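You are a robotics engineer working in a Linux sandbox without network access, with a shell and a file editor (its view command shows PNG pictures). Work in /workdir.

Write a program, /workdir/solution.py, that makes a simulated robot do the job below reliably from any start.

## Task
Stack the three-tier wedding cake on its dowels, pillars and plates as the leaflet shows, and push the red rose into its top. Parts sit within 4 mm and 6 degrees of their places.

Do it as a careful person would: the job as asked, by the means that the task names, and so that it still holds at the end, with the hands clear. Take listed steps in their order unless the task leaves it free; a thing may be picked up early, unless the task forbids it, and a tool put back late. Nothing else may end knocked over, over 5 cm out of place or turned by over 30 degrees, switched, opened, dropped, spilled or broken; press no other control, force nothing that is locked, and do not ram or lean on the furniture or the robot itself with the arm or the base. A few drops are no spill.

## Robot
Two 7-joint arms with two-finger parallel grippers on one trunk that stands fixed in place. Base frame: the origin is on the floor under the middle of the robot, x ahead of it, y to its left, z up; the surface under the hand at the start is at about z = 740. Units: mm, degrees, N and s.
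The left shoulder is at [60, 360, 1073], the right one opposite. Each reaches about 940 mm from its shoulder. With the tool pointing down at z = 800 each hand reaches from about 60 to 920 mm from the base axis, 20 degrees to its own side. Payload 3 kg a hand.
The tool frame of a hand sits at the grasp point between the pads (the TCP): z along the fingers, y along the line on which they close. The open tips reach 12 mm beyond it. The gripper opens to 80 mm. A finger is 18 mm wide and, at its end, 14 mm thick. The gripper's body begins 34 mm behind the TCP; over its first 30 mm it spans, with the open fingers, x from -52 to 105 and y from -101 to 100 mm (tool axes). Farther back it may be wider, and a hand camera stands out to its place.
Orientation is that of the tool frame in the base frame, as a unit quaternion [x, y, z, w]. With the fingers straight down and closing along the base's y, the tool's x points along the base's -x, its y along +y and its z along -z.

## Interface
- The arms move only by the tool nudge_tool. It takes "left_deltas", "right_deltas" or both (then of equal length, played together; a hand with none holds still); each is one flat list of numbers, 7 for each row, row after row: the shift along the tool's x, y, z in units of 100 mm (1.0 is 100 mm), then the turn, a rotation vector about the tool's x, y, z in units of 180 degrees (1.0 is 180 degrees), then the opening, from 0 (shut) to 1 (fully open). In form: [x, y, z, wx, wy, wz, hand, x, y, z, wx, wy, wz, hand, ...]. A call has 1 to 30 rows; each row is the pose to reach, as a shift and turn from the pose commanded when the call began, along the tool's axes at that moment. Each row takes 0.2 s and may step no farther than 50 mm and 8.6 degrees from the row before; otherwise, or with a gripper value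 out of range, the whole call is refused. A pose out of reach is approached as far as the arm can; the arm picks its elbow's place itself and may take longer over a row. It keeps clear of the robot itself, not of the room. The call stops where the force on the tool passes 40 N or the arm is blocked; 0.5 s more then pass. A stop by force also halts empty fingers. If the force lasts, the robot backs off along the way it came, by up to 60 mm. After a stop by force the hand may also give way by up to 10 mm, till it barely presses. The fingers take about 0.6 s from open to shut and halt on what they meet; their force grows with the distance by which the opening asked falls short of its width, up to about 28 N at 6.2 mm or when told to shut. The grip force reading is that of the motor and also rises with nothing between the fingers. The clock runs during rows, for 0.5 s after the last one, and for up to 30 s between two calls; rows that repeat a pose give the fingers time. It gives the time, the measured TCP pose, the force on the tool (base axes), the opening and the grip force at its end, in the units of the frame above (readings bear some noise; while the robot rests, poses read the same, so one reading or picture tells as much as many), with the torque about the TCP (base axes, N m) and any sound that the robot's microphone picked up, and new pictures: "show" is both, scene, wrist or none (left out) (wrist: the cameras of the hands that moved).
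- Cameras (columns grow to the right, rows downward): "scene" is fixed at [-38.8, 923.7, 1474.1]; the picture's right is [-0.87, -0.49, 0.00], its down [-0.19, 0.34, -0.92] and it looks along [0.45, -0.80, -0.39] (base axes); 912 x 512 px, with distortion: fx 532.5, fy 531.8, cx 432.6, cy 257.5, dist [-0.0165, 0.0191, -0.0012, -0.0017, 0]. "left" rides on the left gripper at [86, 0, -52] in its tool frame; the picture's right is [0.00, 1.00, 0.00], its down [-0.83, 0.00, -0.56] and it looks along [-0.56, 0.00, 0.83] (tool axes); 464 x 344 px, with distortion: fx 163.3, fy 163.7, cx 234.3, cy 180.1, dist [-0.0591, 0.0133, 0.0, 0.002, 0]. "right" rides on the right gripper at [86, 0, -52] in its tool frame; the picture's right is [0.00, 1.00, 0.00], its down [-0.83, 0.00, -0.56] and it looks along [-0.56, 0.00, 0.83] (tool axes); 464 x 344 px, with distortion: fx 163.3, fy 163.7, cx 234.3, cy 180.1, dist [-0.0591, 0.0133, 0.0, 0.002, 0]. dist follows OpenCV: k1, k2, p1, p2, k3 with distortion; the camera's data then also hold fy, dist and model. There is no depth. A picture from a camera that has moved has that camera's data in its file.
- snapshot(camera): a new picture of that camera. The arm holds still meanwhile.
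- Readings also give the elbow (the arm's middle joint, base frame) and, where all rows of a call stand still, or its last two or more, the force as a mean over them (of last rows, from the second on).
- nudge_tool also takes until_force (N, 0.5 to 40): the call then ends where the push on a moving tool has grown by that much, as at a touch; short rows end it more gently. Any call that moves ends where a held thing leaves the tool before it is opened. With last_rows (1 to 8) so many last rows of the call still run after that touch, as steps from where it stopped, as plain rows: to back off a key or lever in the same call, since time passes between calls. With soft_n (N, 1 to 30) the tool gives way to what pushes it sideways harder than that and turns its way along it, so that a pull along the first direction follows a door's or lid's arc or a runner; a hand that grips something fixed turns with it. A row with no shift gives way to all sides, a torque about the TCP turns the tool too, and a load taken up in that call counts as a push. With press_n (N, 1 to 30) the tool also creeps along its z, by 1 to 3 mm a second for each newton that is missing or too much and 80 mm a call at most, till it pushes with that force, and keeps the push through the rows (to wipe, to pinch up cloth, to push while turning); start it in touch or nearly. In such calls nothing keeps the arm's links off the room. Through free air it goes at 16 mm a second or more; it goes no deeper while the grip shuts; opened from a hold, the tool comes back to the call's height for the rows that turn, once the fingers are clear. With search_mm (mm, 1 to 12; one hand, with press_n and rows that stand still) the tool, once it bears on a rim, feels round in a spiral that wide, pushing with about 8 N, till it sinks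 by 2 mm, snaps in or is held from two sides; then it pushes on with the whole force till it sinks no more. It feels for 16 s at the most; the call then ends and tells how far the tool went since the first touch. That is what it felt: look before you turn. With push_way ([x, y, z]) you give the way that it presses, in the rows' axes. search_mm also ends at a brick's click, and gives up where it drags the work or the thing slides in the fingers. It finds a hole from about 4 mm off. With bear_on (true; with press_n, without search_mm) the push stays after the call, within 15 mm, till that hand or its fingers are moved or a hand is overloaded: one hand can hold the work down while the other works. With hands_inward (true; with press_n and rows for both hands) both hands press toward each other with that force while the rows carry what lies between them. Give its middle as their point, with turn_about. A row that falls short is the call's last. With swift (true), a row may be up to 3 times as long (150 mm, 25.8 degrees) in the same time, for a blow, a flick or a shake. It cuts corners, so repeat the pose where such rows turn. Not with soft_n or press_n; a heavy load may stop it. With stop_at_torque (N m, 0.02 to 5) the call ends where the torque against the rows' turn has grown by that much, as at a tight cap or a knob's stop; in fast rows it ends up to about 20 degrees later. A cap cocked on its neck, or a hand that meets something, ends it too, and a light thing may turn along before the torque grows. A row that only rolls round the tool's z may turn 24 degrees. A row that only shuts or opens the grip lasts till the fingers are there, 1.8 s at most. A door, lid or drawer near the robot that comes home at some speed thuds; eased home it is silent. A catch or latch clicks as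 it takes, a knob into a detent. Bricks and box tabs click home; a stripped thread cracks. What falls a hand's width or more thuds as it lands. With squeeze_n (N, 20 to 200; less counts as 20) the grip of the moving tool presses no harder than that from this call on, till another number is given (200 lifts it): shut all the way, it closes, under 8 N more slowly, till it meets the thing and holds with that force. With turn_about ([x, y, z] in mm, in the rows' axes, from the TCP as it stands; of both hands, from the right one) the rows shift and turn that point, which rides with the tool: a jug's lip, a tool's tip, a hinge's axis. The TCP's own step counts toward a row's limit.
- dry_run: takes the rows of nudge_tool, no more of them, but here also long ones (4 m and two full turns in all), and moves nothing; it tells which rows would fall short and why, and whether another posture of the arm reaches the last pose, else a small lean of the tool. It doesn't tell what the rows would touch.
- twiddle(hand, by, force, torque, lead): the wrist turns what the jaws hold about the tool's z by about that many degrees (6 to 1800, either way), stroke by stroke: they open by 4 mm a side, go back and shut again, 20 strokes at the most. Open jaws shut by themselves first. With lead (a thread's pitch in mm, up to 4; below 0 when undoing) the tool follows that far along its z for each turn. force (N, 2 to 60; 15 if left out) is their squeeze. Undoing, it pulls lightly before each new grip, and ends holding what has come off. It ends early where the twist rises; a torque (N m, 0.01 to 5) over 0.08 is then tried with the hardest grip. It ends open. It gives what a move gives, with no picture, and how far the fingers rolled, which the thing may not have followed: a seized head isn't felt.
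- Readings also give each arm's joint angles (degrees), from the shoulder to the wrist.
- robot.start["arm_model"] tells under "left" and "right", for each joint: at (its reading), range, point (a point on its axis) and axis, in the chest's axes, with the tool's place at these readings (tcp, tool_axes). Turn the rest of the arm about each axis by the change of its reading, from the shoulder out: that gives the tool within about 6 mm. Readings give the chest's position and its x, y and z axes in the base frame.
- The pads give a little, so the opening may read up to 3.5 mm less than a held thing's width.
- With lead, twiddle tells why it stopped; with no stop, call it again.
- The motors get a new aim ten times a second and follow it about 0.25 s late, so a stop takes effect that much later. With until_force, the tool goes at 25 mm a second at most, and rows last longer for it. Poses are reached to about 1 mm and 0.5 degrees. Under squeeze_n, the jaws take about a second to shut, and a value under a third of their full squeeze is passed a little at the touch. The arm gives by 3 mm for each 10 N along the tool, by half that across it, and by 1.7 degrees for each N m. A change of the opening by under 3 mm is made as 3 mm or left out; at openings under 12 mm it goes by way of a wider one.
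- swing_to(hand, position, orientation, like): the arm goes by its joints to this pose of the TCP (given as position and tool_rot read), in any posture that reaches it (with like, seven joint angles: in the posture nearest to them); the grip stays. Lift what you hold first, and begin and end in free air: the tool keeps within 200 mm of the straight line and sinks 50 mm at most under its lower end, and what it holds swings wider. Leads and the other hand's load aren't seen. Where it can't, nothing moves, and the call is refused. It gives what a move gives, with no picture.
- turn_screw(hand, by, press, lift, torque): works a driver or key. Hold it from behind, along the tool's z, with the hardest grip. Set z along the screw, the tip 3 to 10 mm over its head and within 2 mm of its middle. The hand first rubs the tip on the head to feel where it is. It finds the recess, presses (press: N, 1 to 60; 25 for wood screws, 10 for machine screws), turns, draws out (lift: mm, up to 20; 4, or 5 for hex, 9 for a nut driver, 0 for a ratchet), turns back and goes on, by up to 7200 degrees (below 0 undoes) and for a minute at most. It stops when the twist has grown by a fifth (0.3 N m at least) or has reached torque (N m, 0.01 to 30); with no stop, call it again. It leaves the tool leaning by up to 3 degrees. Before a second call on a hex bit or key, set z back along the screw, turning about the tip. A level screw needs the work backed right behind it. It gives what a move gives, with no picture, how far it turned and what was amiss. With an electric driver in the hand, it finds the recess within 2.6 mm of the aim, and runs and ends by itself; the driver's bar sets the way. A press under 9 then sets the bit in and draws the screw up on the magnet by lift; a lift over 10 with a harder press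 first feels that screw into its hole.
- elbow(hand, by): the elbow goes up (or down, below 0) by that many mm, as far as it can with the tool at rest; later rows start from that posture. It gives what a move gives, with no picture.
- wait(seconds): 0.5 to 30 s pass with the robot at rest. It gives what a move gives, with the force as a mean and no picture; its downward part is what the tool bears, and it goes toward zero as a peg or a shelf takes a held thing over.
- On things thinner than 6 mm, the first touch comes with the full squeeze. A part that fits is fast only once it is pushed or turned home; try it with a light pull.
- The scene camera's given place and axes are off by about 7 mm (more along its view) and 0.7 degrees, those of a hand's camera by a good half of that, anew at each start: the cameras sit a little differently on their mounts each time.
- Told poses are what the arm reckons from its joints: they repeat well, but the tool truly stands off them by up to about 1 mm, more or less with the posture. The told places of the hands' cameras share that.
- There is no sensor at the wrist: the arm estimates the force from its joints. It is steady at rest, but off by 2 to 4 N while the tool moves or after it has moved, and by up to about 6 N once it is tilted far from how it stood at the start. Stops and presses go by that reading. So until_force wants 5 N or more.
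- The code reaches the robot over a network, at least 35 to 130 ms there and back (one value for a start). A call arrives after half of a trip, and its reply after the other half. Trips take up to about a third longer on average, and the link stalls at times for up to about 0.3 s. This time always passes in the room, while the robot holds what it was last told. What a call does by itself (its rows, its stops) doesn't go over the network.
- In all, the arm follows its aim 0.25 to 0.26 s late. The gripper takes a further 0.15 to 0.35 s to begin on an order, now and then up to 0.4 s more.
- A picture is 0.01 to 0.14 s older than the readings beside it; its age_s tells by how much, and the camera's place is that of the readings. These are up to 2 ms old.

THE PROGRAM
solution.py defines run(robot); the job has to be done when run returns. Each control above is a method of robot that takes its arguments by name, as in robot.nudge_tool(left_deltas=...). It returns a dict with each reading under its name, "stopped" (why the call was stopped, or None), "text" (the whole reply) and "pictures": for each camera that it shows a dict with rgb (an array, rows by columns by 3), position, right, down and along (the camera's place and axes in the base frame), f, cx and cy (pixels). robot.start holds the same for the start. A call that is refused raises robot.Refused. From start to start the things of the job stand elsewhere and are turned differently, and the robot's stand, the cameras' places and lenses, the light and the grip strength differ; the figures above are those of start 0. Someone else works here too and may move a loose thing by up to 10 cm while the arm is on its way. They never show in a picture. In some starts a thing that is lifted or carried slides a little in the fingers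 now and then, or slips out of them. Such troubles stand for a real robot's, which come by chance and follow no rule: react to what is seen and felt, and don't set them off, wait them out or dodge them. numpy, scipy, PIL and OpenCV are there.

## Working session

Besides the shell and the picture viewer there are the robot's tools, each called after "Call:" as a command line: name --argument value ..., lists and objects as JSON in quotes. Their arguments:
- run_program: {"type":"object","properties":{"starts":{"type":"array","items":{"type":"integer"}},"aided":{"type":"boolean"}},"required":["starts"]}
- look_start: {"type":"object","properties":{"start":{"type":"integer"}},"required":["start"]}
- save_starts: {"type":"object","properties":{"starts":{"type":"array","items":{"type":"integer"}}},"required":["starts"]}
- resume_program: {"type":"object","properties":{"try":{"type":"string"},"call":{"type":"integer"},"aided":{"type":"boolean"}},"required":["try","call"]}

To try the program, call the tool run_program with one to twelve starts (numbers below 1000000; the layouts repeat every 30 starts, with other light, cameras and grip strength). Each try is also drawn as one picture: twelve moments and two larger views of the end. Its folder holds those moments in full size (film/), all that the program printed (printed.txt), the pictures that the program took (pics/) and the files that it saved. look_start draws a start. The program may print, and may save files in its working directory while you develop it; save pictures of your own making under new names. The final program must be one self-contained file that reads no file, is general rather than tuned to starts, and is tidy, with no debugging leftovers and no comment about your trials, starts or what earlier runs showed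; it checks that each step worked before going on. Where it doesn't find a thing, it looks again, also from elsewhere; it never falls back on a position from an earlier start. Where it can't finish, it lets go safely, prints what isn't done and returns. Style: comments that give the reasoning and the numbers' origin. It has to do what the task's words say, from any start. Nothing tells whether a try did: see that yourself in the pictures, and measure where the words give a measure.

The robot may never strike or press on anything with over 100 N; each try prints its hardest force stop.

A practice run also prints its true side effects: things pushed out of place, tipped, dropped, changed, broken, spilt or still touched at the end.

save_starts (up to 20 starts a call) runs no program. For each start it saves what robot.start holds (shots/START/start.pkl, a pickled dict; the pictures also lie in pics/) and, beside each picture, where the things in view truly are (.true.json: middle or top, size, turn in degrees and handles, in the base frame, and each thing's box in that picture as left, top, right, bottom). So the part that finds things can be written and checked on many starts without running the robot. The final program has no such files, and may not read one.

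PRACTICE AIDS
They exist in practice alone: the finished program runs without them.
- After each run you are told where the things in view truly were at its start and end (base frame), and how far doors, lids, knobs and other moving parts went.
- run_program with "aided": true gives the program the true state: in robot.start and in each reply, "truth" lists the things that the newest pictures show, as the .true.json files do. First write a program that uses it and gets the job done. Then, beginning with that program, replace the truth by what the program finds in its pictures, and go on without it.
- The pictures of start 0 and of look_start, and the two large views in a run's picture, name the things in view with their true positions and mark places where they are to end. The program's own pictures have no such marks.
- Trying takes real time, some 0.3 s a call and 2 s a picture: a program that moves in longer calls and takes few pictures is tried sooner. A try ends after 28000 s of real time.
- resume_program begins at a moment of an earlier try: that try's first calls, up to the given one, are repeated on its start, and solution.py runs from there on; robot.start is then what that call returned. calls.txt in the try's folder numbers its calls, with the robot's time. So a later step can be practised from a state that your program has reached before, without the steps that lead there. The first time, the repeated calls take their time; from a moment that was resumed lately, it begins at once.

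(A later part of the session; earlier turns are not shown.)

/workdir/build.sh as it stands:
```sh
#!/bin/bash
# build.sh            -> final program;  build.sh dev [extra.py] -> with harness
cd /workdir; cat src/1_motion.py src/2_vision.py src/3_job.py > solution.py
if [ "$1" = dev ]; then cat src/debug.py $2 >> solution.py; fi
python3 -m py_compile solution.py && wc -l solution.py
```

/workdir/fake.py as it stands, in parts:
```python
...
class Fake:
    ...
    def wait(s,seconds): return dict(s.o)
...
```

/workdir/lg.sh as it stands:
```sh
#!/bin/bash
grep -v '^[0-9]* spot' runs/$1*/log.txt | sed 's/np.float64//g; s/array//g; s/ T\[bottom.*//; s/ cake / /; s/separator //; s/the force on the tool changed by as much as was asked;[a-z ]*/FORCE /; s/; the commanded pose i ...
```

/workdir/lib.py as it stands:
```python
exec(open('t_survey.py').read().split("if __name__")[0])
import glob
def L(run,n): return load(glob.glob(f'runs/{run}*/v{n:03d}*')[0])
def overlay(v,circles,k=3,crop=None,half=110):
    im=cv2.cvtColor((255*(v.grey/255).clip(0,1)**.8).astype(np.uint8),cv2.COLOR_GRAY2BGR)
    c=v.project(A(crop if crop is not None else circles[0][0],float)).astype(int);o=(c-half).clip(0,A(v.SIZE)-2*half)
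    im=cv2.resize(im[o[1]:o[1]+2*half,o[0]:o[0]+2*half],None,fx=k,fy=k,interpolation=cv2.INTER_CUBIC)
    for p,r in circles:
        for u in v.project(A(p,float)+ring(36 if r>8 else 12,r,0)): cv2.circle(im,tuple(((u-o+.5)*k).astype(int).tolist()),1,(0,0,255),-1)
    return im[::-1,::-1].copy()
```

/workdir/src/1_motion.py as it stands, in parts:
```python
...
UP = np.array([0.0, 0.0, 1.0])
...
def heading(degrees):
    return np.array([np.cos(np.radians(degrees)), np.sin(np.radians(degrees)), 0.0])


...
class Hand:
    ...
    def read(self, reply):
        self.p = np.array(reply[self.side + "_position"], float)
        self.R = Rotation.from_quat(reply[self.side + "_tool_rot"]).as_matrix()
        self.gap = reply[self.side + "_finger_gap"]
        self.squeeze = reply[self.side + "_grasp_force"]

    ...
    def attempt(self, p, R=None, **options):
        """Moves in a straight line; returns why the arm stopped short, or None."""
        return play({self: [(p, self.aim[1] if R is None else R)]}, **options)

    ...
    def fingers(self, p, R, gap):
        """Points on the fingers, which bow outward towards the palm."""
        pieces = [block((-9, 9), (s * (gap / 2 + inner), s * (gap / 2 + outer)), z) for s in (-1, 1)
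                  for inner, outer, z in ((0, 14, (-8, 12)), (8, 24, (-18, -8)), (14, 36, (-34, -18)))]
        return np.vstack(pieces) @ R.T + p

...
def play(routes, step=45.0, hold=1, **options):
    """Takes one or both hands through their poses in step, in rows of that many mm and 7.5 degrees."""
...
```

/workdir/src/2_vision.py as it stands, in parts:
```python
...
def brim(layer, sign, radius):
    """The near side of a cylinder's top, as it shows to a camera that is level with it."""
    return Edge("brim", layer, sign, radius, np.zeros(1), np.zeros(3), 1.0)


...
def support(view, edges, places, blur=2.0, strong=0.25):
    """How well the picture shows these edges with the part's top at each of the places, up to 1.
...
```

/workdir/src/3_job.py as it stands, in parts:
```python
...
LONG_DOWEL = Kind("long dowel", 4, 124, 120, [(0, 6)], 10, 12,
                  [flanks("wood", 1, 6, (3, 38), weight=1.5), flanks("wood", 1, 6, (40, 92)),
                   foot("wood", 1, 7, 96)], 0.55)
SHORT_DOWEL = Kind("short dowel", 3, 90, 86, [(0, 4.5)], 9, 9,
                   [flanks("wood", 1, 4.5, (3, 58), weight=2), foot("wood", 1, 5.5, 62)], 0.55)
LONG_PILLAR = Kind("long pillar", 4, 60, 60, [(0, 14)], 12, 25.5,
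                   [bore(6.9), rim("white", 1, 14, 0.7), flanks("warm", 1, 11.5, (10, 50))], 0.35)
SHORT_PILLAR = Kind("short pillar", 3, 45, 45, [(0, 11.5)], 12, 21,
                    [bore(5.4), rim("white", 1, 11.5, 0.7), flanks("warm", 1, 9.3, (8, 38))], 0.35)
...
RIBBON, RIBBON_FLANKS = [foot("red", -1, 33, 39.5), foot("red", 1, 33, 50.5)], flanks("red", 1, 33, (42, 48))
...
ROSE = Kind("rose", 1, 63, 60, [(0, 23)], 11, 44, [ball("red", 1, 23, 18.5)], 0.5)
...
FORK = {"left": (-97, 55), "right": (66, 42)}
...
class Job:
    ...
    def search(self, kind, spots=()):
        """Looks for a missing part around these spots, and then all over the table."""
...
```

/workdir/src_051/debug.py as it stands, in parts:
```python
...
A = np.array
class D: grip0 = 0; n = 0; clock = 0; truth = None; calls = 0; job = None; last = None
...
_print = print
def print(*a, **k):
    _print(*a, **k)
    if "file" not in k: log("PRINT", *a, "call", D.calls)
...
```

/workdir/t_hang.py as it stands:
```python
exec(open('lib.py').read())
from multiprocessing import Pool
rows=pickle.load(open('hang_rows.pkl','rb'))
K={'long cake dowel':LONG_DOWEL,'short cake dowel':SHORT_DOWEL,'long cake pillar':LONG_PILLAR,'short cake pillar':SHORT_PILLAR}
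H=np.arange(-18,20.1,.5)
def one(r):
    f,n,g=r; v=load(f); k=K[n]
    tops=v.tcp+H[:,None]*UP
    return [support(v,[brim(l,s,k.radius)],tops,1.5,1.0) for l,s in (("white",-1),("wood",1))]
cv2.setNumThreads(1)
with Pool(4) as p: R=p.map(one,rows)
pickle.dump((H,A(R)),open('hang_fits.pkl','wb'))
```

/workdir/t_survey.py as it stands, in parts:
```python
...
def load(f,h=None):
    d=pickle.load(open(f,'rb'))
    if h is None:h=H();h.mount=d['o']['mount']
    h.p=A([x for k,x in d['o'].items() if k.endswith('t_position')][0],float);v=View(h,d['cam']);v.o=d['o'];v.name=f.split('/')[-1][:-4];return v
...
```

```bash
cd /workdir && sed -i 's/^H=np.arange/HS=np.arange/; s/v.tcp+H\[/v.tcp+HS[/; s/dump((H,/dump((HS,/' t_hang.py && cat t_survey.py | head -30 && time python3 t_hang.py && cat > t_hang2.py <<'E'
import pickle,numpy as np
rows=pickle.load(open('hang_rows.pkl','rb')); HS,R=pickle.load(open('hang_fits.pkl','rb'))
np.set_printoptions(suppress=True,precision=2,linewidth=200)
for n in sorted({r[1] for r in rows}):
    I=[i for i,r in enumerate(rows) if r[1]==n and r[2] is not None]
    g=np.array([rows[i][2] for i in I])
    for l,name in enumerate(('white','wood')):
        F=R[I,l]; e=HS[F.argmax(1)]-g
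        print(n,name,len(I),'err pct',np.percentile(e,[0,1,5,50,95,99,100]),'fit',np.percentile(F.max(1),[0,1,5,50]))
for i,r in enumerate(rows):
    if r[2] is None or r[2]<6: print(r[0][5:25],r[1],r[2],[(HS[R[i,l].argmax()],round(float(R[i,l].max()),2)) for l in (0,1)])
E
python3 t_hang2.py
```

```text
import sys,os,pickle,numpy as np
exec(''.join(open('src/'+f).read() for f in('1_motion.py','2_vision.py','3_job.py')))
np.set_printoptions(suppress=True,precision=2,linewidth=200);A=np.array
class H:
    def __init__(s):s.mount=np.zeros(6)
def load(f,h=None):
    d=pickle.load(open(f,'rb'))
    if h is None:h=H();h.mount=d['o']['mount']
    h.p=A([x for k,x in d['o'].items() if k.endswith('t_position')][0],float);v=View(h,d['cam']);v.o=d['o'];v.name=f.split('/')[-1][:-4];return v
if __name__=='__main__':
  import time
  for run in(1,2,4,5):
    j=Job.__new__(Job);j.parts,j.fixtures,j.tiers,j.mat=[],[],{},750.;V=[];t=time.time()
    for s in 'lr':
        h=H();vs=[load(f'runs/023_start{run}/S{s}{i}.pkl',h) for i in range(3)];j.spot_tiers(vs);print(calibrate(h,vs,list(j.tiers.values())),h.mount,[(t.place,round(t.yaw,1)) for t in j.tiers.values()]);V+=vs
    V.append(load(f'runs/023_start{run}/D0a.pkl',h))
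    for k in LOOSE_KINDS:j.spot_anywhere(k,V)
    print([(p.kind.name[:7],*p.place[:2].astype(int).tolist()) for p in j.parts],time.time()-t)
long cake dowel white 277 err pct [-3.8  -2.82 -2.12 -0.9   0.4   1.32  1.9 ] fit [0.73 0.74 0.75 0.81]
long cake dowel wood 277 err pct [-4.3  -2.82 -2.4  -1.3  -0.1   0.42  1.4 ] fit [0.64 0.65 0.66 0.7 ]
long cake pillar white 258 err pct [-2.7  -2.04 -1.53 -0.1   1.02  1.54  3.5 ] fit [0.13 0.4  0.44 0.52]
long cake pillar wood 258 err pct [-2.7  -2.23 -1.8  -0.05  1.1   1.5   2.4 ] fit [0.11 0.19 0.24 0.3 ]
short cake dowel white 183 err pct [-4.3  -2.92 -2.7  -1.5  -0.31  0.4   0.6 ] fit [0.68 0.73 0.76 0.81]
short cake dowel wood 183 err pct [-4.3  -2.92 -2.7  -1.6  -0.6   0.1   0.4 ] fit [0.55 0.61 0.64 0.68]
short cake pillar white 123 err pct [-1.   -0.98 -0.8   0.1   1.29  1.88  2.5 ] fit [0.21 0.39 0.53 0.57]
short cake pillar wood 123 err pct [-1.1  -1.   -0.9   0.    1.19  1.56  1.8 ] fit [0.13 0.21 0.3  0.34]
032_start11/v070_fit short cake pillar None [(np.float64(11.5), 0.6), (np.float64(11.5), 0.35)]
032_start12/v068_fit short cake pillar None [(np.float64(12.5), 0.59), (np.float64(12.5), 0.36)]
032_start13/v069_fit short cake pillar None [(np.float64(12.5), 0.6), (np.float64(12.5), 0.42)]
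036_start14/v011_fit long cake dowel -5.2999999999999545 [(np.float64(-5.5), 0.86), (np.float64(-6.0), 0.76)]
036_start14/v083_fit short cake pillar None [(np.float64(11.0), 0.61), (np.float64(10.5), 0.38)]
036_start15/v083_fit short cake pillar None [(np.float64(10.5), 0.56), (np.float64(10.5), 0.36)]
036_start16/v083_fit short cake pillar None [(np.float64(11.5), 0.6), (np.float64(11.5), 0.39)]
036_start18/v083_fit short cake pillar None [(np.float64(12.0), 0.59), (np.float64(12.0), 0.36)]
036_start19/v089_fit short cake pillar None [(np.float64(12.5), 0.61), (np.float64(12.5), 0.38)]
036_start20/v083_fit short cake pillar None [(np.float64(12.0), 0.59), (np.float64(12.0), 0.34)]
036_start21/v073_fit short cake pillar 0.599999999999909 [(np.float64(1.0), 0.38), (np.float64(0.0), 0.21)]
036_start22/v083_fit short cake pillar None [(np.float64(12.5), 0.61), (np.float64(12.5), 0.33)]
036_start7/v090_fit_ short cake pillar None [(np.float64(11.5), 0.59), (np.float64(11.5), 0.36)]
041_start24/v081_fit short cake pillar None [(np.float64(12.5), 0.6), (np.float64(12.5), 0.37)]
041_start25/v081_fit short cake pillar None [(np.float64(12.0), 0.61), (np.float64(12.0), 0.4)]
041_start26/v082_fit short cake pillar None [(np.float64(11.0), 0.6), (np.float64(11.5), 0.36)]
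041_start27/v015_fit long cake dowel -6.7000000000000455 [(np.float64(-7.5), 0.79), (np.float64(-8.0), 0.69)]
042_start27/v086_fit short cake pillar None [(np.float64(11.0), 0.58), (np.float64(9.5), 0.33)]
042_start28/v081_fit short cake pillar None [(np.float64(11.0), 0.62), (np.float64(10.5), 0.37)]
042_start30/v081_fit short cake pillar None [(np.float64(11.5), 0.59), (np.float64(11.5), 0.36)]
042_start31/v082_fit short cake pillar None [(np.float64(12.0), 0.63), (np.float64(12.0), 0.44)]
042_start32/v081_fit short cake pillar None [(np.float64(11.5), 0.58), (np.float64(11.5), 0.32)]
043_start27/v081_fit short cake pillar None [(np.float64(12.5), 0.6), (np.float64(12.5), 0.34)]
043_start33/v023_fit long cake dowel -1.7000000000000455 [(np.float64(-1.5), 0.89), (np.float64(-1.5), 0.77)]
043_start34/v071_fit short cake pillar 0.2999999999999545 [(np.float64(0.5), 0.4), (np.float64(0.5), 0.22)]
043_start34/v081_fit short cake pillar None [(np.float64(11.0), 0.6), (np.float64(11.0), 0.35)]
043_start35/v081_fit short cake pillar None [(np.float64(12.5), 0.61), (np.float64(13.0), 0.36)]
043_start36/v081_fit short cake pillar None [(np.float64(12.5), 0.58), (np.float64(12.5), 0.32)]
043_start37/v081_fit short cake pillar None [(np.float64(11.5), 0.6), (np.float64(11.5), 0.34)]
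046_start38/v048_fit long cake pillar -13.5 [(np.float64(-10.0), 0.13), (np.float64(-12.0), 0.11)]
046_start38/v088_fit short cake pillar None [(np.float64(12.5), 0.58), (np.float64(12.5), 0.36)]
046_start39/v081_fit short cake pillar None [(np.float64(13.0), 0.6), (np.float64(13.0), 0.38)]
046_start40/v081_fit short cake pillar None [(np.float64(12.5), 0.59), (np.float64(12.5), 0.41)]
046_start41/v081_fit short cake pillar None [(np.float64(11.5), 0.58), (np.float64(11.5), 0.36)]
046_start42/v081_fit short cake pillar None [(np.float64(14.5), 0.59), (np.float64(14.0), 0.38)]
046_start43/v081_fit short cake pillar None [(np.float64(11.0), 0.6), (np.float64(11.0), 0.35)]
046_start44/v087_fit short cake pillar None [(np.float64(12.5), 0.61), (np.float64(12.5), 0.37)]
046_start45/v081_fit short cake pillar None [(np.float64(11.5), 0.61), (np.float64(11.5), 0.35)]
046_start46/v088_fit short cake pillar None [(np.float64(10.5), 0.55), (np.float64(10.0), 0.28)]
046_start47/v019_fit long cake dowel -3.7000000000000455 [(np.float64(-4.0), 0.88), (np.float64(-4.0), 0.74)]
046_start47/v081_fit short cake pillar None [(np.float64(12.0), 0.59), (np.float64(12.0), 0.32)]
046_start48/v081_fit short cake pillar None [(np.float64(13.5), 0.61), (np.float64(13.5), 0.37)]
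046_start49/v081_fit short cake pillar None [(np.float64(11.5), 0.6), (np.float64(11.5), 0.34)]
047_start50/v021_fit long cake dowel -8.200000000000045 [(np.float64(-8.0), 0.83), (np.float64(-8.0), 0.73)]
048_start52/v080_fit short cake pillar -7.0 [(np.float64(-4.5), 0.21), (np.float64(-6.5), 0.13)]
048_start52/v085_fit short cake pillar None [(np.float64(12.5), 0.58), (np.float64(13.0), 0.36)]
048_start53/v085_fit short cake pillar None [(np.float64(12.0), 0.52), (np.float64(12.0), 0.35)]
048_start54/v085_fit short cake pillar None [(np.float64(12.5), 0.51), (np.float64(13.0), 0.31)]
048_start55/v085_fit short cake pillar None [(np.float64(12.5), 0.58), (np.float64(12.5), 0.3)]
050_start56/v081_fit short cake pillar None [(np.float64(13.0), 0.6), (np.float64(13.0), 0.42)]
050_start57/v081_fit short cake pillar None [(np.float64(12.0), 0.61), (np.float64(12.0), 0.4)]
050_start58/v081_fit short cake pillar None [(np.float64(12.5), 0.59), (np.float64(12.5), 0.33)]
050_start59/v081_fit short cake pillar None [(np.float64(12.0), 0.58), (np.float64(12.0), 0.33)]
050_start60/v081_fit short cake pillar None [(np.float64(12.0), 0.59), (np.float64(12.0), 0.33)]
050_start61/v081_fit short cake pillar None [(np.float64(12.5), 0.6), (np.float64(12.5), 0.38)]
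050_start63/v081_fit short cake pillar None [(np.float64(11.5), 0.6), (np.float64(12.0), 0.35)]
057_start109/v081_fi short cake pillar None [(np.float64(11.5), 0.6), (np.float64(11.5), 0.36)]
065_start106/v084_fi short cake pillar None [(np.float64(13.5), 0.6), (np.float64(13.5), 0.34)]
065_start107/v081_fi short cake pillar None [(np.float64(11.0), 0.57), (np.float64(11.0), 0.32)]
065_start108/v028_fi long cake pillar -13.0 [(np.float64(-12.5), 0.28), (np.float64(-12.5), 0.16)]
065_start109/v081_fi short cake pillar None [(np.float64(11.0), 0.61), (np.float64(11.0), 0.36)]
real	0m21.043s
user	0m34.655s
sys	0m6.229s
```

```bash
cd /workdir && cat > t_hang3.py <<'E'
exec(open('lib.py').read())
rows=pickle.load(open('hang_rows.pkl','rb'))
K={'long cake dowel':LONG_DOWEL,'short cake dowel':SHORT_DOWEL,'long cake pillar':LONG_PILLAR,'short cake pillar':SHORT_PILLAR}
sel=[r for r in rows if r[2] is not None and r[2]<6 and 'pillar' in r[1]]+[r for r in rows if r[1]=='long cake pillar'][:2]+[r for r in rows if r[1]=='long cake dowel' and r[2]<0][:1]
ims=[]
for f,n,g in sel:
    v=load(f); k=K[n]
    ims.append(overlay(v,[(v.tcp+g*UP,k.radius)],k=2,crop=v.tcp-5*UP,half=100))
cv2.imwrite('mh.png',np.vstack([np.hstack(ims[:4]),np.hstack(ims[4:8])]))
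print([(r[0][5:20],r[1],round(r[2],1)) for r in sel])
E
python3 t_hang3.py
```

```text
[('036_start21/v07', 'short cake pillar', np.float64(0.6)), ('043_start34/v07', 'short cake pillar', np.float64(0.3)), ('046_start38/v04', 'long cake pillar', np.float64(-13.5)), ('048_start52/v08', 'short cake pillar', np.float64(-7.0)), ('065_start108/v0', 'long cake pillar', np.float64(-13.0)), ('032_start11/v02', 'long cake pillar', np.float64(10.7)), ('032_start11/v02', 'long cake pillar', np.float64(11.4)), ('036_start14/v01', 'long cake dowel', np.float64(-5.3))]
```

View /workdir/mh.png

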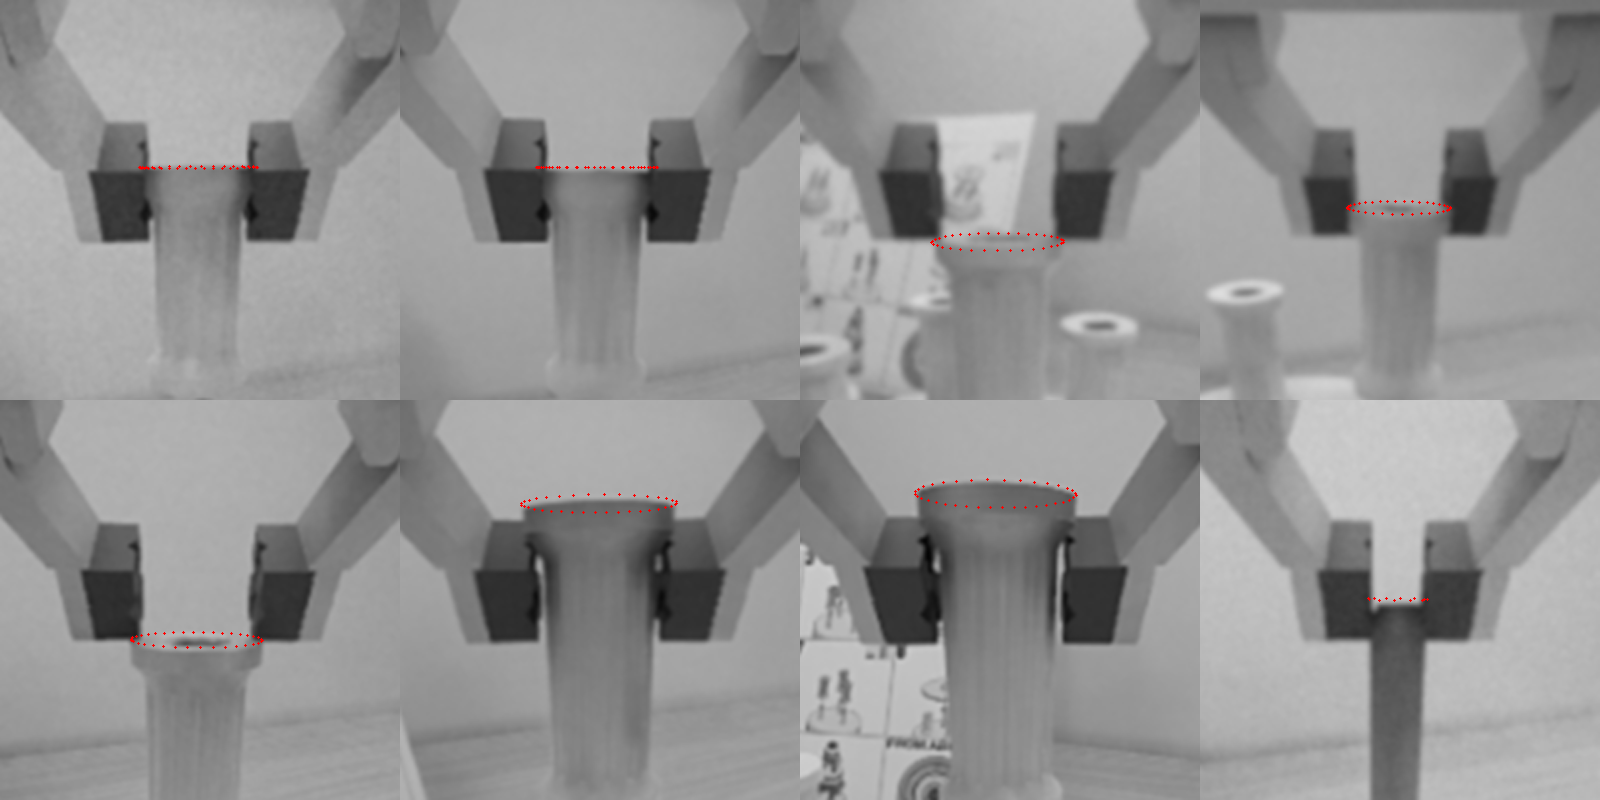

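```bash
cd /workdir && cat > t_hang4.py <<'E'
exec(open('lib.py').read())
from multiprocessing import Pool
rows=[r for r in pickle.load(open('hang_rows.pkl','rb')) if r[2] is not None]
rows=[r for i,r in enumerate(rows) if i%3==0 or r[2]<6]
for pat,name in (('fit_top_tier','top'),('sight_stem','rose')):
    for f in sorted(glob.glob('runs/*/v*%s.pkl'%pat)):
        o=pickle.load(open(f,'rb'))['o']
        if not o.get('truth'): continue
        p=[v for k,v in o.items() if k.endswith('t_position')][0]
        ts=[t for t in o['truth'] if name in t['name'] and np.hypot(*(np.array(t['centre'][:2])-p[:2]))<10 and abs(t['foot_top_z'][1]-p[2])<25]
        if ts: rows.append((f,name,ts[0]['foot_top_z'][1]-p[2]))
K={'long cake dowel':LONG_DOWEL,'short cake dowel':SHORT_DOWEL,'long cake pillar':LONG_PILLAR,'short cake pillar':SHORT_PILLAR}
HS=np.arange(-15,22.1,.5); P=[(1.5,1.),(2,.6),(3,.25),(2,1.)]
def one(r):
    f,n,g=r; v=load(f); e=RIBBON if n=='top' else ROSE.edges if n=='rose' else [brim('white',-1,K[n].radius)]
    return [support(v,e,v.tcp+HS[:,None]*UP,*p) for p in P]
cv2.setNumThreads(1)
with Pool(4) as p: R=A(p.map(one,rows))
for n in sorted({r[1] for r in rows}):
    I=[i for i,r in enumerate(rows) if r[1]==n]; g=A([rows[i][2] for i in I])
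    print(n,len(I),'true',np.percentile(g,[0,5,50,100]))
    for l,p in enumerate(P):
        F=R[I,l]; e=HS[F.argmax(1)]-g
        print('   ',p,'err',np.percentile(e,[0,5,50,95,100]),'fit',np.percentile(F.max(1),[0,5,50]))
E
python3 t_hang4.py
```

```text
long cake dowel 97 true [-8.2   5.02  9.7  12.3 ]
    (1.5, 1.0) err [-3.8  -2.14 -0.9   0.56  1.9 ] fit [0.73 0.75 0.81]
    (2, 0.6) err [-4.3 -2.5 -1.4  0.7  1.9] fit [0.92 0.93 0.96]
    (3, 0.25) err [-5.3  -3.6  -2.5   1.34  2.9 ] fit [1. 1. 1.]
    (2, 1.0) err [-4.3 -2.5 -1.4  0.7  1.9] fit [0.74 0.76 0.81]
long cake pillar 87 true [-13.5   10.33  11.8   13.7 ]
    (1.5, 1.0) err [-2.7  -1.7  -0.2   0.97  3.5 ] fit [0.13 0.44 0.52]
    (2, 0.6) err [-3.2  -1.2   0.3   1.47  2.  ] fit [0.28 0.65 0.74]
    (3, 0.25) err [-3.2  -1.32  1.3   2.5   3.  ] fit [0.61 0.96 0.98]
    (2, 1.0) err [-3.2  -1.34  0.3   1.47  2.  ] fit [0.18 0.44 0.52]
short cake dowel 61 true [ 6.6  7.4  8.5 10.8]
    (1.5, 1.0) err [-4.3 -2.7 -1.6 -0.4  0.1] fit [0.76 0.76 0.81]
    (2, 0.6) err [-4.8 -3.2 -2.1 -0.9 -0.4] fit [0.94 0.94 0.96]
    (3, 0.25) err [-5.8 -3.9 -3.1 -2.  -1.4] fit [1. 1. 1.]
    (2, 1.0) err [-4.8 -3.2 -2.1 -0.9 -0.4] fit [0.77 0.79 0.83]
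short cake pillar 41 true [-7.   0.6 12.1 13.5]
    (1.5, 1.0) err [-1.  -0.6  0.1  1.4  2.5] fit [0.21 0.4  0.56]
    (2, 0.6) err [-0.3  0.   0.6  1.8  2.4] fit [0.41 0.6  0.78]
    (3, 0.25) err [-0.9  0.5  1.6  2.8  2.9] fit [0.84 0.93 0.99]
    (2, 1.0) err [-0.3  0.   0.6  1.8  2.4] fit [0.26 0.4  0.56]
top 2 true [14.9  14.93 15.2  15.5 ]
    (1.5, 1.0) err [2.   2.   2.05 2.09 2.1 ] fit [0.12 0.12 0.14]
    (2, 0.6) err [1.6  1.62 1.8  1.98 2.  ] fit [0.25 0.25 0.28]
    (3, 0.25) err [1.5  1.5  1.55 1.59 1.6 ] fit [0.61 0.61 0.66]
    (2, 1.0) err [1.6  1.62 1.8  1.98 2.  ] fit [0.16 0.16 0.18]
```

```bash
cd /workdir && ls runs/065_start106 | head -20; sed -n 290,304p runs/065_start106/calls.txt | cut -c1-260; ./lg.sh 065_start106 | grep -n -A22 'Done: large plate'; ls runs | tail -8
```

```text
calls.txt
film
film.png
joints.txt
lags.txt
log.txt
pics
printed.txt
solution.py
state_large_plate.pkl
state_long_dowels.pkl
state_long_pillars.pkl
state_middle_tier.pkl
state_rose.pkl
state_short_dowels.pkl
state_short_pillars.pkl
state_small_plate.pkl
state_survey_of_the_table.pkl
state_top_tier.pkl
v001_tour.pkl
290 427.7 s nudge_tool
291 427.8 s snapshot
292 432.2 s nudge_tool
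293 433.6 s nudge_tool
294 435.0 s nudge_tool
295 437.0 s nudge_tool
296 437.1 s snapshot
297 438.7 s nudge_tool
298 440.3 s nudge_tool
299 442.1 s nudge_tool
300 443.1 s nudge_tool
301 444.5 s nudge_tool
302 445.7 s nudge_tool
303 448.9 s nudge_tool
304 450.3 s nudge_tool
86:412 PRINT Done: large plate call 283
87-425   v50 enter_fork [795.   50.5 920.9] d [0.6 0.6 0. ] fit 0.77 T[large plate [795.  50.] y-90 t0 z[891. 921.]]
88-428   v51 measure_tier [700.  319.9 844.1] d [-0.5 -1.4  1. ] fit 1.00 T[middle tier [700. 320.] y-90 t0 z[772. 844.]]
89-437   v52 measure_tier [699.7 321.1 843.6] d [-0.3  1.2  0.5] fit 1.00 T[middle tier [700. 320.] y-90 t0 z[772. 844.]]
90-442   stop ['go', 'fork'] row 6 (right hand): the force on the tool passed its limit at 40 N (the reading [-0.5, -0.6, -1.3] [-1.1, 0.3, 2.3]
91-442 PRINT Setback: row 6 (right hand): the force on the tool passed its limit at 40 N (the readings are from after the stop) measured one call 299
92-475   v53 enter_fork [795.2  50.3 920.9] d [ 0.2 -0.1  0. ] fit 0.79 T[large plate [795.  50.] y-90 t0 z[891. 921.]]
93-478   v54 measure_tier [700.3 319.9 844. ] d [ 0.6 -1.2  0.8] fit 1.00 T[middle tier [700. 320.] y-89 t0 z[772. 844.]]
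94-487   v55 measure_tier [700.2 321.3 843.6] d [-0.1  1.4  0.5] fit 1.00 T[middle tier [700. 320.] y-89 t0 z[772. 844.]]
95-494   v56 carry_on_fork [700.9 322.6 855.2] d [0.7 1.4 0. ] fit 0.97 T[middle tier [701. 321.] y-89 t1 z[783. 857.]]
96-541 PRINT Done: middle tier call 354
97-541 plan short dowel [ 780.  -114.   839.6] right lean 35 yaws 22 30 call 354
98-546   v59 inspect [ 779.3 -114.8  839.6] d [-0.7 -0.8  0. ] fit 0.98 T[short dowel [ 780. -115.] y-90 t0 z[754. 840.]]
99-548   v60 pick [ 778.6 -114.7  839.6] d [-0.7  0.2  0. ] fit 0.97 T[short dowel [ 780. -115.] y-90 t0 z[754. 840.]]
100-553   picked gap 8.2 F 33.8 q [ 17  44   3 100   9   1 -13]
101-557   carried [ 829.1   50.5 1074. ] gap 8.2 F 33.7 q [28 48 -1 59  3 38 -4]
102-557     held short dowel off [ 0.9 -0.5  0. ] tilt 0
103-557   v61 measure_tier [795.2  51.4 979.1] d [-0.4 -0.2  0.2] fit 1.00 T[middle tier [795.  51.] y-91 t0 z[907. 979.]]
104-579   v62 shows [795.1  51.1 978.9] d [-0.1 -0.4  0. ] fit 0.90 T[middle tier [795.  51.] y-91 t0 z[907. 979.]]
105-579   v62 measure_tier [794.9  51.3 979.4] d [-0.3 -0.1  0.5] fit 0.97 T[middle tier [795.  51.] y-91 t0 z[907. 979.]]
106-579 plan short dowel [ 828.  -114.   839.6] right lean 35 yaws 38 30 call 381
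107-582   v63 inspect [ 829.5 -114.8  839.6] d [ 1.5 -0.8  0. ] fit 0.94 T[short dowel [ 830. -115.] y-90 t0 z[754. 840.]]
108-584   v64 pick [ 828.6 -115.3  839.6] d [-0.9 -0.5  0. ] fit 0.92 T[short dowel [ 830. -115.] y-90 t0 z[754. 840.]]
061_start109
062_start106
063_start106
064_start106
065_start106
065_start107
065_start108
065_start109
```

```bash
cd /workdir && cat > t_hang5.py <<'E'
exec(open('lib.py').read())
from multiprocessing import Pool
rows=[]
for pat,name in (('fit_top_tier','top'),('sight_stem','rose')):
    for f in sorted(glob.glob('runs/0[4-6]*/v*%s.pkl'%pat)):
        o=pickle.load(open(f,'rb'))['o']
        if o.get('gap',80)<75: rows.append((f,name))
HS=np.arange(-15,22.1,.5); P=[(1.5,1.),(2,.6),(3,.25)]
def one(r):
    f,n=r; v=load(f); e=RIBBON if n=='top' else ROSE.edges
    return [support(v,e,v.tcp+HS[:,None]*UP,*p) for p in P]
cv2.setNumThreads(1)
with Pool(4) as p: R=A(p.map(one,rows))
for n in ('top','rose'):
    I=[i for i,r in enumerate(rows) if r[1]==n]
    print(n,len(I))
    for l,p in enumerate(P):
        F=R[I,l]; e=HS[F.argmax(1)]
        second=A([f[abs(HS-h)>6].max() for f,h in zip(F,e)])
        print('   ',p,'h',np.percentile(e,[0,5,50,95,100]),'fit',np.percentile(F.max(1),[0,5,50]),'second/first',np.percentile(second/F.max(1),[50,95,100]))
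E
python3 t_hang5.py
cat > x12.py <<'E'
def run(robot):
    hs = [Hand(robot, "left"), Hand(robot, "right")]
    D.job = None
    _print([h.p for h in hs], [h.gap for h in hs])
    p0 = {h: h.aim for h in hs}
    for s in (0.25, 0.5, 0.7, 0.85, 1.0):
        routes = {h: [(p0[h][0] + s * (14 * heading(FORK[h.side][0]) + (7 - 14 / np.tan(np.radians(FORK[h.side][1]))) * UP), p0[h][1])] for h in hs}
        r = play(routes, step=4, hold=2)
        o = robot.wait(seconds=0.5)
        _print(s, r, [(h.p, h.p - h.aim[0], A(o[h.side + "_contact_force"])) for h in hs])
    h = hs[1]
    for k in range(6):
        r = h.attempt(h.aim[0] - 0.7 * UP, hold=3)
        o = robot.wait(seconds=0.5)
        low = (h.fingers(h.p, h.R, h.gap)[:, 2]).min()
        _print("down", r, h.p, h.p - h.aim[0], A(o["right_contact_force"]), "lowest %.1f" % low)
        if r: break
E
./build.sh dev x12.py
```

```text
top 43
    (1.5, 1.0) h [12.   14.65 17.5  18.5  19.  ] fit [0.12 0.12 0.14] second/first [0.01 0.13 0.21]
    (2, 0.6) h [12.  14.6 17.  18.5 19. ] fit [0.24 0.26 0.28] second/first [0.01 0.2  0.23]
    (3, 0.25) h [12.  14.1 16.5 18.  18.5] fit [0.57 0.61 0.65] second/first [0.01 0.25 0.27]
rose 17
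    (1.5, 1.0) h [10.  10.4 11.  11.7 12.5] fit [0.32 0.32 0.33] second/first [0.13 0.17 0.18]
    (2, 0.6) h [10.  10.4 11.  12.7 13.5] fit [0.52 0.53 0.55] second/first [0.14 0.2  0.2 ]
    (3, 0.25) h [ 8.5  8.5 10.  11.1 11.5] fit [0.76 0.79 0.84] second/first [0.19 0.25 0.29]
1433 solution.py
```

Call:
resume_program --try "065_start106" --call 298 --aided true

```text
start 106: the program ran to its end; ended at 467 s after 22 calls; force stops 0; side effects: wedding board is still touched; picture: runs/066_start106/film.png
truly, at the start (base frame, mm): bottom cake tier middle [795.0, 50.0, 796.0], turned -90.0 degrees; long cake dowel middle [630.0, -115.0, 814.0], turned -90.0 degrees; long cake pillar middle [697.0, -115.0, 780.0], turned -90.0 degrees; long cake dowel middle [630.0, -163.0, 814.0], turned -90.0 degrees; long cake pillar middle [697.0, -177.0, 780.0], turned -90.0 degrees; long cake dowel middle [630.0, -211.0, 814.0], turned -90.0 degrees; long cake pillar middle [697.0, -239.0, 780.0], turned -90.0 degrees; long cake dowel middle [630.0, -259.0, 814.0], turned -90.0 degrees; long cake pillar middle [697.0, -301.0, 780.0], turned -90.0 degrees; large separator plate middle [830.0, -255.0, 765.0], turned -90.0 degrees; middle cake tier middle [700.0, 320.0, 808.0], turned -90.0 degrees; short cake dowel middle [780.0, -115.0, 797.0], turned -90.0 degrees; short cake pillar middle [630.0, 110.0, 772.0], turned -90.0 degrees; short cake dowel middle [830.0, -115.0, 797.0], turned -90.0 degrees; short cake pillar middle [630.0, 50.0, 772.0], turned -90.0 degrees; short cake dowel middle [880.0, -115.0, 797.0], turned -90.0 degrees
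truly, at the end (base frame, mm): bottom cake tier middle [795.0, 50.0, 796.0], turned -90.0 degrees; long cake dowel middle [831.0, 87.0, 827.0], turned -75.0 degrees; long cake pillar middle [831.0, 13.0, 872.0], turned -90.0 degrees; long cake dowel middle [832.0, 13.0, 827.0], turned -76.0 degrees; long cake pillar middle [832.0, 86.0, 872.0], turned -75.0 degrees; long cake dowel middle [758.0, 87.0, 827.0], turned -70.0 degrees; long cake pillar middle [758.0, 13.0, 872.0], turned -68.0 degrees; long cake dowel middle [758.0, 13.0, 827.0], turned -75.0 degrees; long cake pillar middle [758.0, 86.0, 872.0], turned -90.0 degrees; large separator plate middle [795.0, 50.0, 906.0], turned -90.0 degrees; middle cake tier middle [700.0, 320.0, 808.0], turned -90.0 degrees; short cake dowel middle [780.0, -115.0, 797.0], turned -90.0 degrees; short cake pillar middle [630.0, 110.0, 772.0], turned -90.0 degrees; short cake dowel middle [830.0, -115.0, 797.0], turned -90.0 degrees; short cake pillar middle [630.0, 50.0, 772.0], turned -90.0 degrees; short cake dowel middle [880.0, -115.0, 797.0], turned -90.0 degrees
[array([712.1, 412.3, 768.9]), array([662.4, 237.6, 773.3])] [55.8, 56.1]
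0.25 None [(array([711.5, 408.6, 768. ]), array([-0.2, -0.2, -0.2]), array([-0.9, -0.7, -2.3])), (array([664. , 240.4, 770.9]), array([ 0.2, -0.4, -0.3]), array([-1.5,  1.5,  1.4]))]
0.5 None [(array([711.1, 405.5, 767.9]), array([-0.1,  0.1,  0.4]), array([-1.1, -0.2, -2.1])), (array([664.3, 244.2, 768.8]), array([-0.9,  0.2, -0.2]), array([-0.9,  1.1,  2.6]))]
0.7 None [(array([710.5, 402.5, 766.9]), array([-0.4, -0.1, -0. ]), array([-1.6, -0.8, -1.7])), (array([666.6, 246.6, 767.3]), array([ 0.2,  0. , -0. ]), array([-1.7,  0.8,  2.3]))]
0.85 None [(array([710.7, 400.2, 767. ]), array([ 0.1, -0.3,  0.5]), array([-0.8, -1.2, -3. ])), (array([667.2, 248.1, 765.7]), array([-0. , -0.4, -0.3]), array([-1.1, -0.1,  1.1]))]
1.0 None [(array([710. , 398.3, 765.7]), array([-0.4, -0.1, -0.4]), array([-1.2,  0. , -3. ])), (array([668. , 250.3, 764.8]), array([-0.1, -0.1,  0. ]), array([-0.4, -0.1,  3.1]))]
down None [668.  250.3 764.7] [-0.1 -0.1  0.6] [-0.7  0.2  4.1] lowest 749.7
down None [668.1 250.3 764.6] [ 0.  -0.1  1.2] [-1.1 -0.4  5.7] lowest 749.7
down None [668.1 250.3 764.6] [ 0.  -0.1  1.9] [-1.2 -0.5  5.8] lowest 749.7
down None [668.1 250.3 764.6] [ 0.  -0.1  2.6] [-2.  -1.   7.4] lowest 749.6
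down None [668.1 250.4 764.6] [0.  0.  3.3] [-2.8 -1.8  9. ] lowest 749.6
down None [668.1 250.4 764.6] [0. 0. 4.] [-2.8 -1.6  9. ] lowest 749.6
```

```bash
cd /workdir && python3 - <<'E'
import re,glob,numpy as np
np.set_printoptions(suppress=True,precision=1,linewidth=200)
out=[]
for f in sorted(glob.glob('runs/0[4-6]*/log.txt')):
    L=open(f).read().split('\n')
    for i,l in enumerate(L):
        if 'carry_on_fork [' in l and 'T[middle' in l and 'T[middle' in L[i-1]:
            g=lambda s:np.array(re.search(r'T\[middle cake tier \[([^\]]*)\]',s).group(1).split(),float)
            z=lambda s:float(re.search(r'measure_tier \[([^\]]*)\]',s).group(1).split()[2])
            tz=float(re.search(r'z\[([^\]]*)\]',L[i-1]).group(1).split()[1])
            try: out.append([*(g(l)-g(L[i-1])),int(re.search(r' t(\d+) z',l).group(1)),z(L[i-2])-tz,z(L[i-1])-tz])
            except Exception as e: pass
out=np.array(out);print(len(out));print(out.mean(0),out.std(0),out.min(0),out.max(0))
E
grep -c . runs/065_start10*/calls.txt; grep 'Done: large plate' runs/065*/log.txt runs/050*/log.txt
```

```text
43
[ 0.7 -0.3  0.9  0.4  0.3] [0.6 0.9 0.5 0.4 0.8] [ 0.  -2.   0.  -0.4 -1.7] [2.  2.  2.  1.5 1.7]
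runs/065_start106/calls.txt:612
runs/065_start107/calls.txt:601
runs/065_start108/calls.txt:221
runs/065_start109/calls.txt:587
runs/065_start106/log.txt:412 PRINT Done: large plate call 283
runs/065_start107/log.txt:429 PRINT Done: large plate call 283
runs/065_start109/log.txt:401 PRINT Done: large plate call 282
runs/050_start56/log.txt:416 PRINT Done: large plate call 283
runs/050_start57/log.txt:409 PRINT Done: large plate call 283
runs/050_start58/log.txt:397 PRINT Done: large plate call 280
runs/050_start59/log.txt:425 PRINT Done: large plate call 285
runs/050_start60/log.txt:409 PRINT Done: large plate call 284
runs/050_start61/log.txt:422 PRINT Done: large plate call 284
runs/050_start62/log.txt:394 PRINT Done: large plate call 279
runs/050_start63/log.txt:423 PRINT Done: large plate call 282
```

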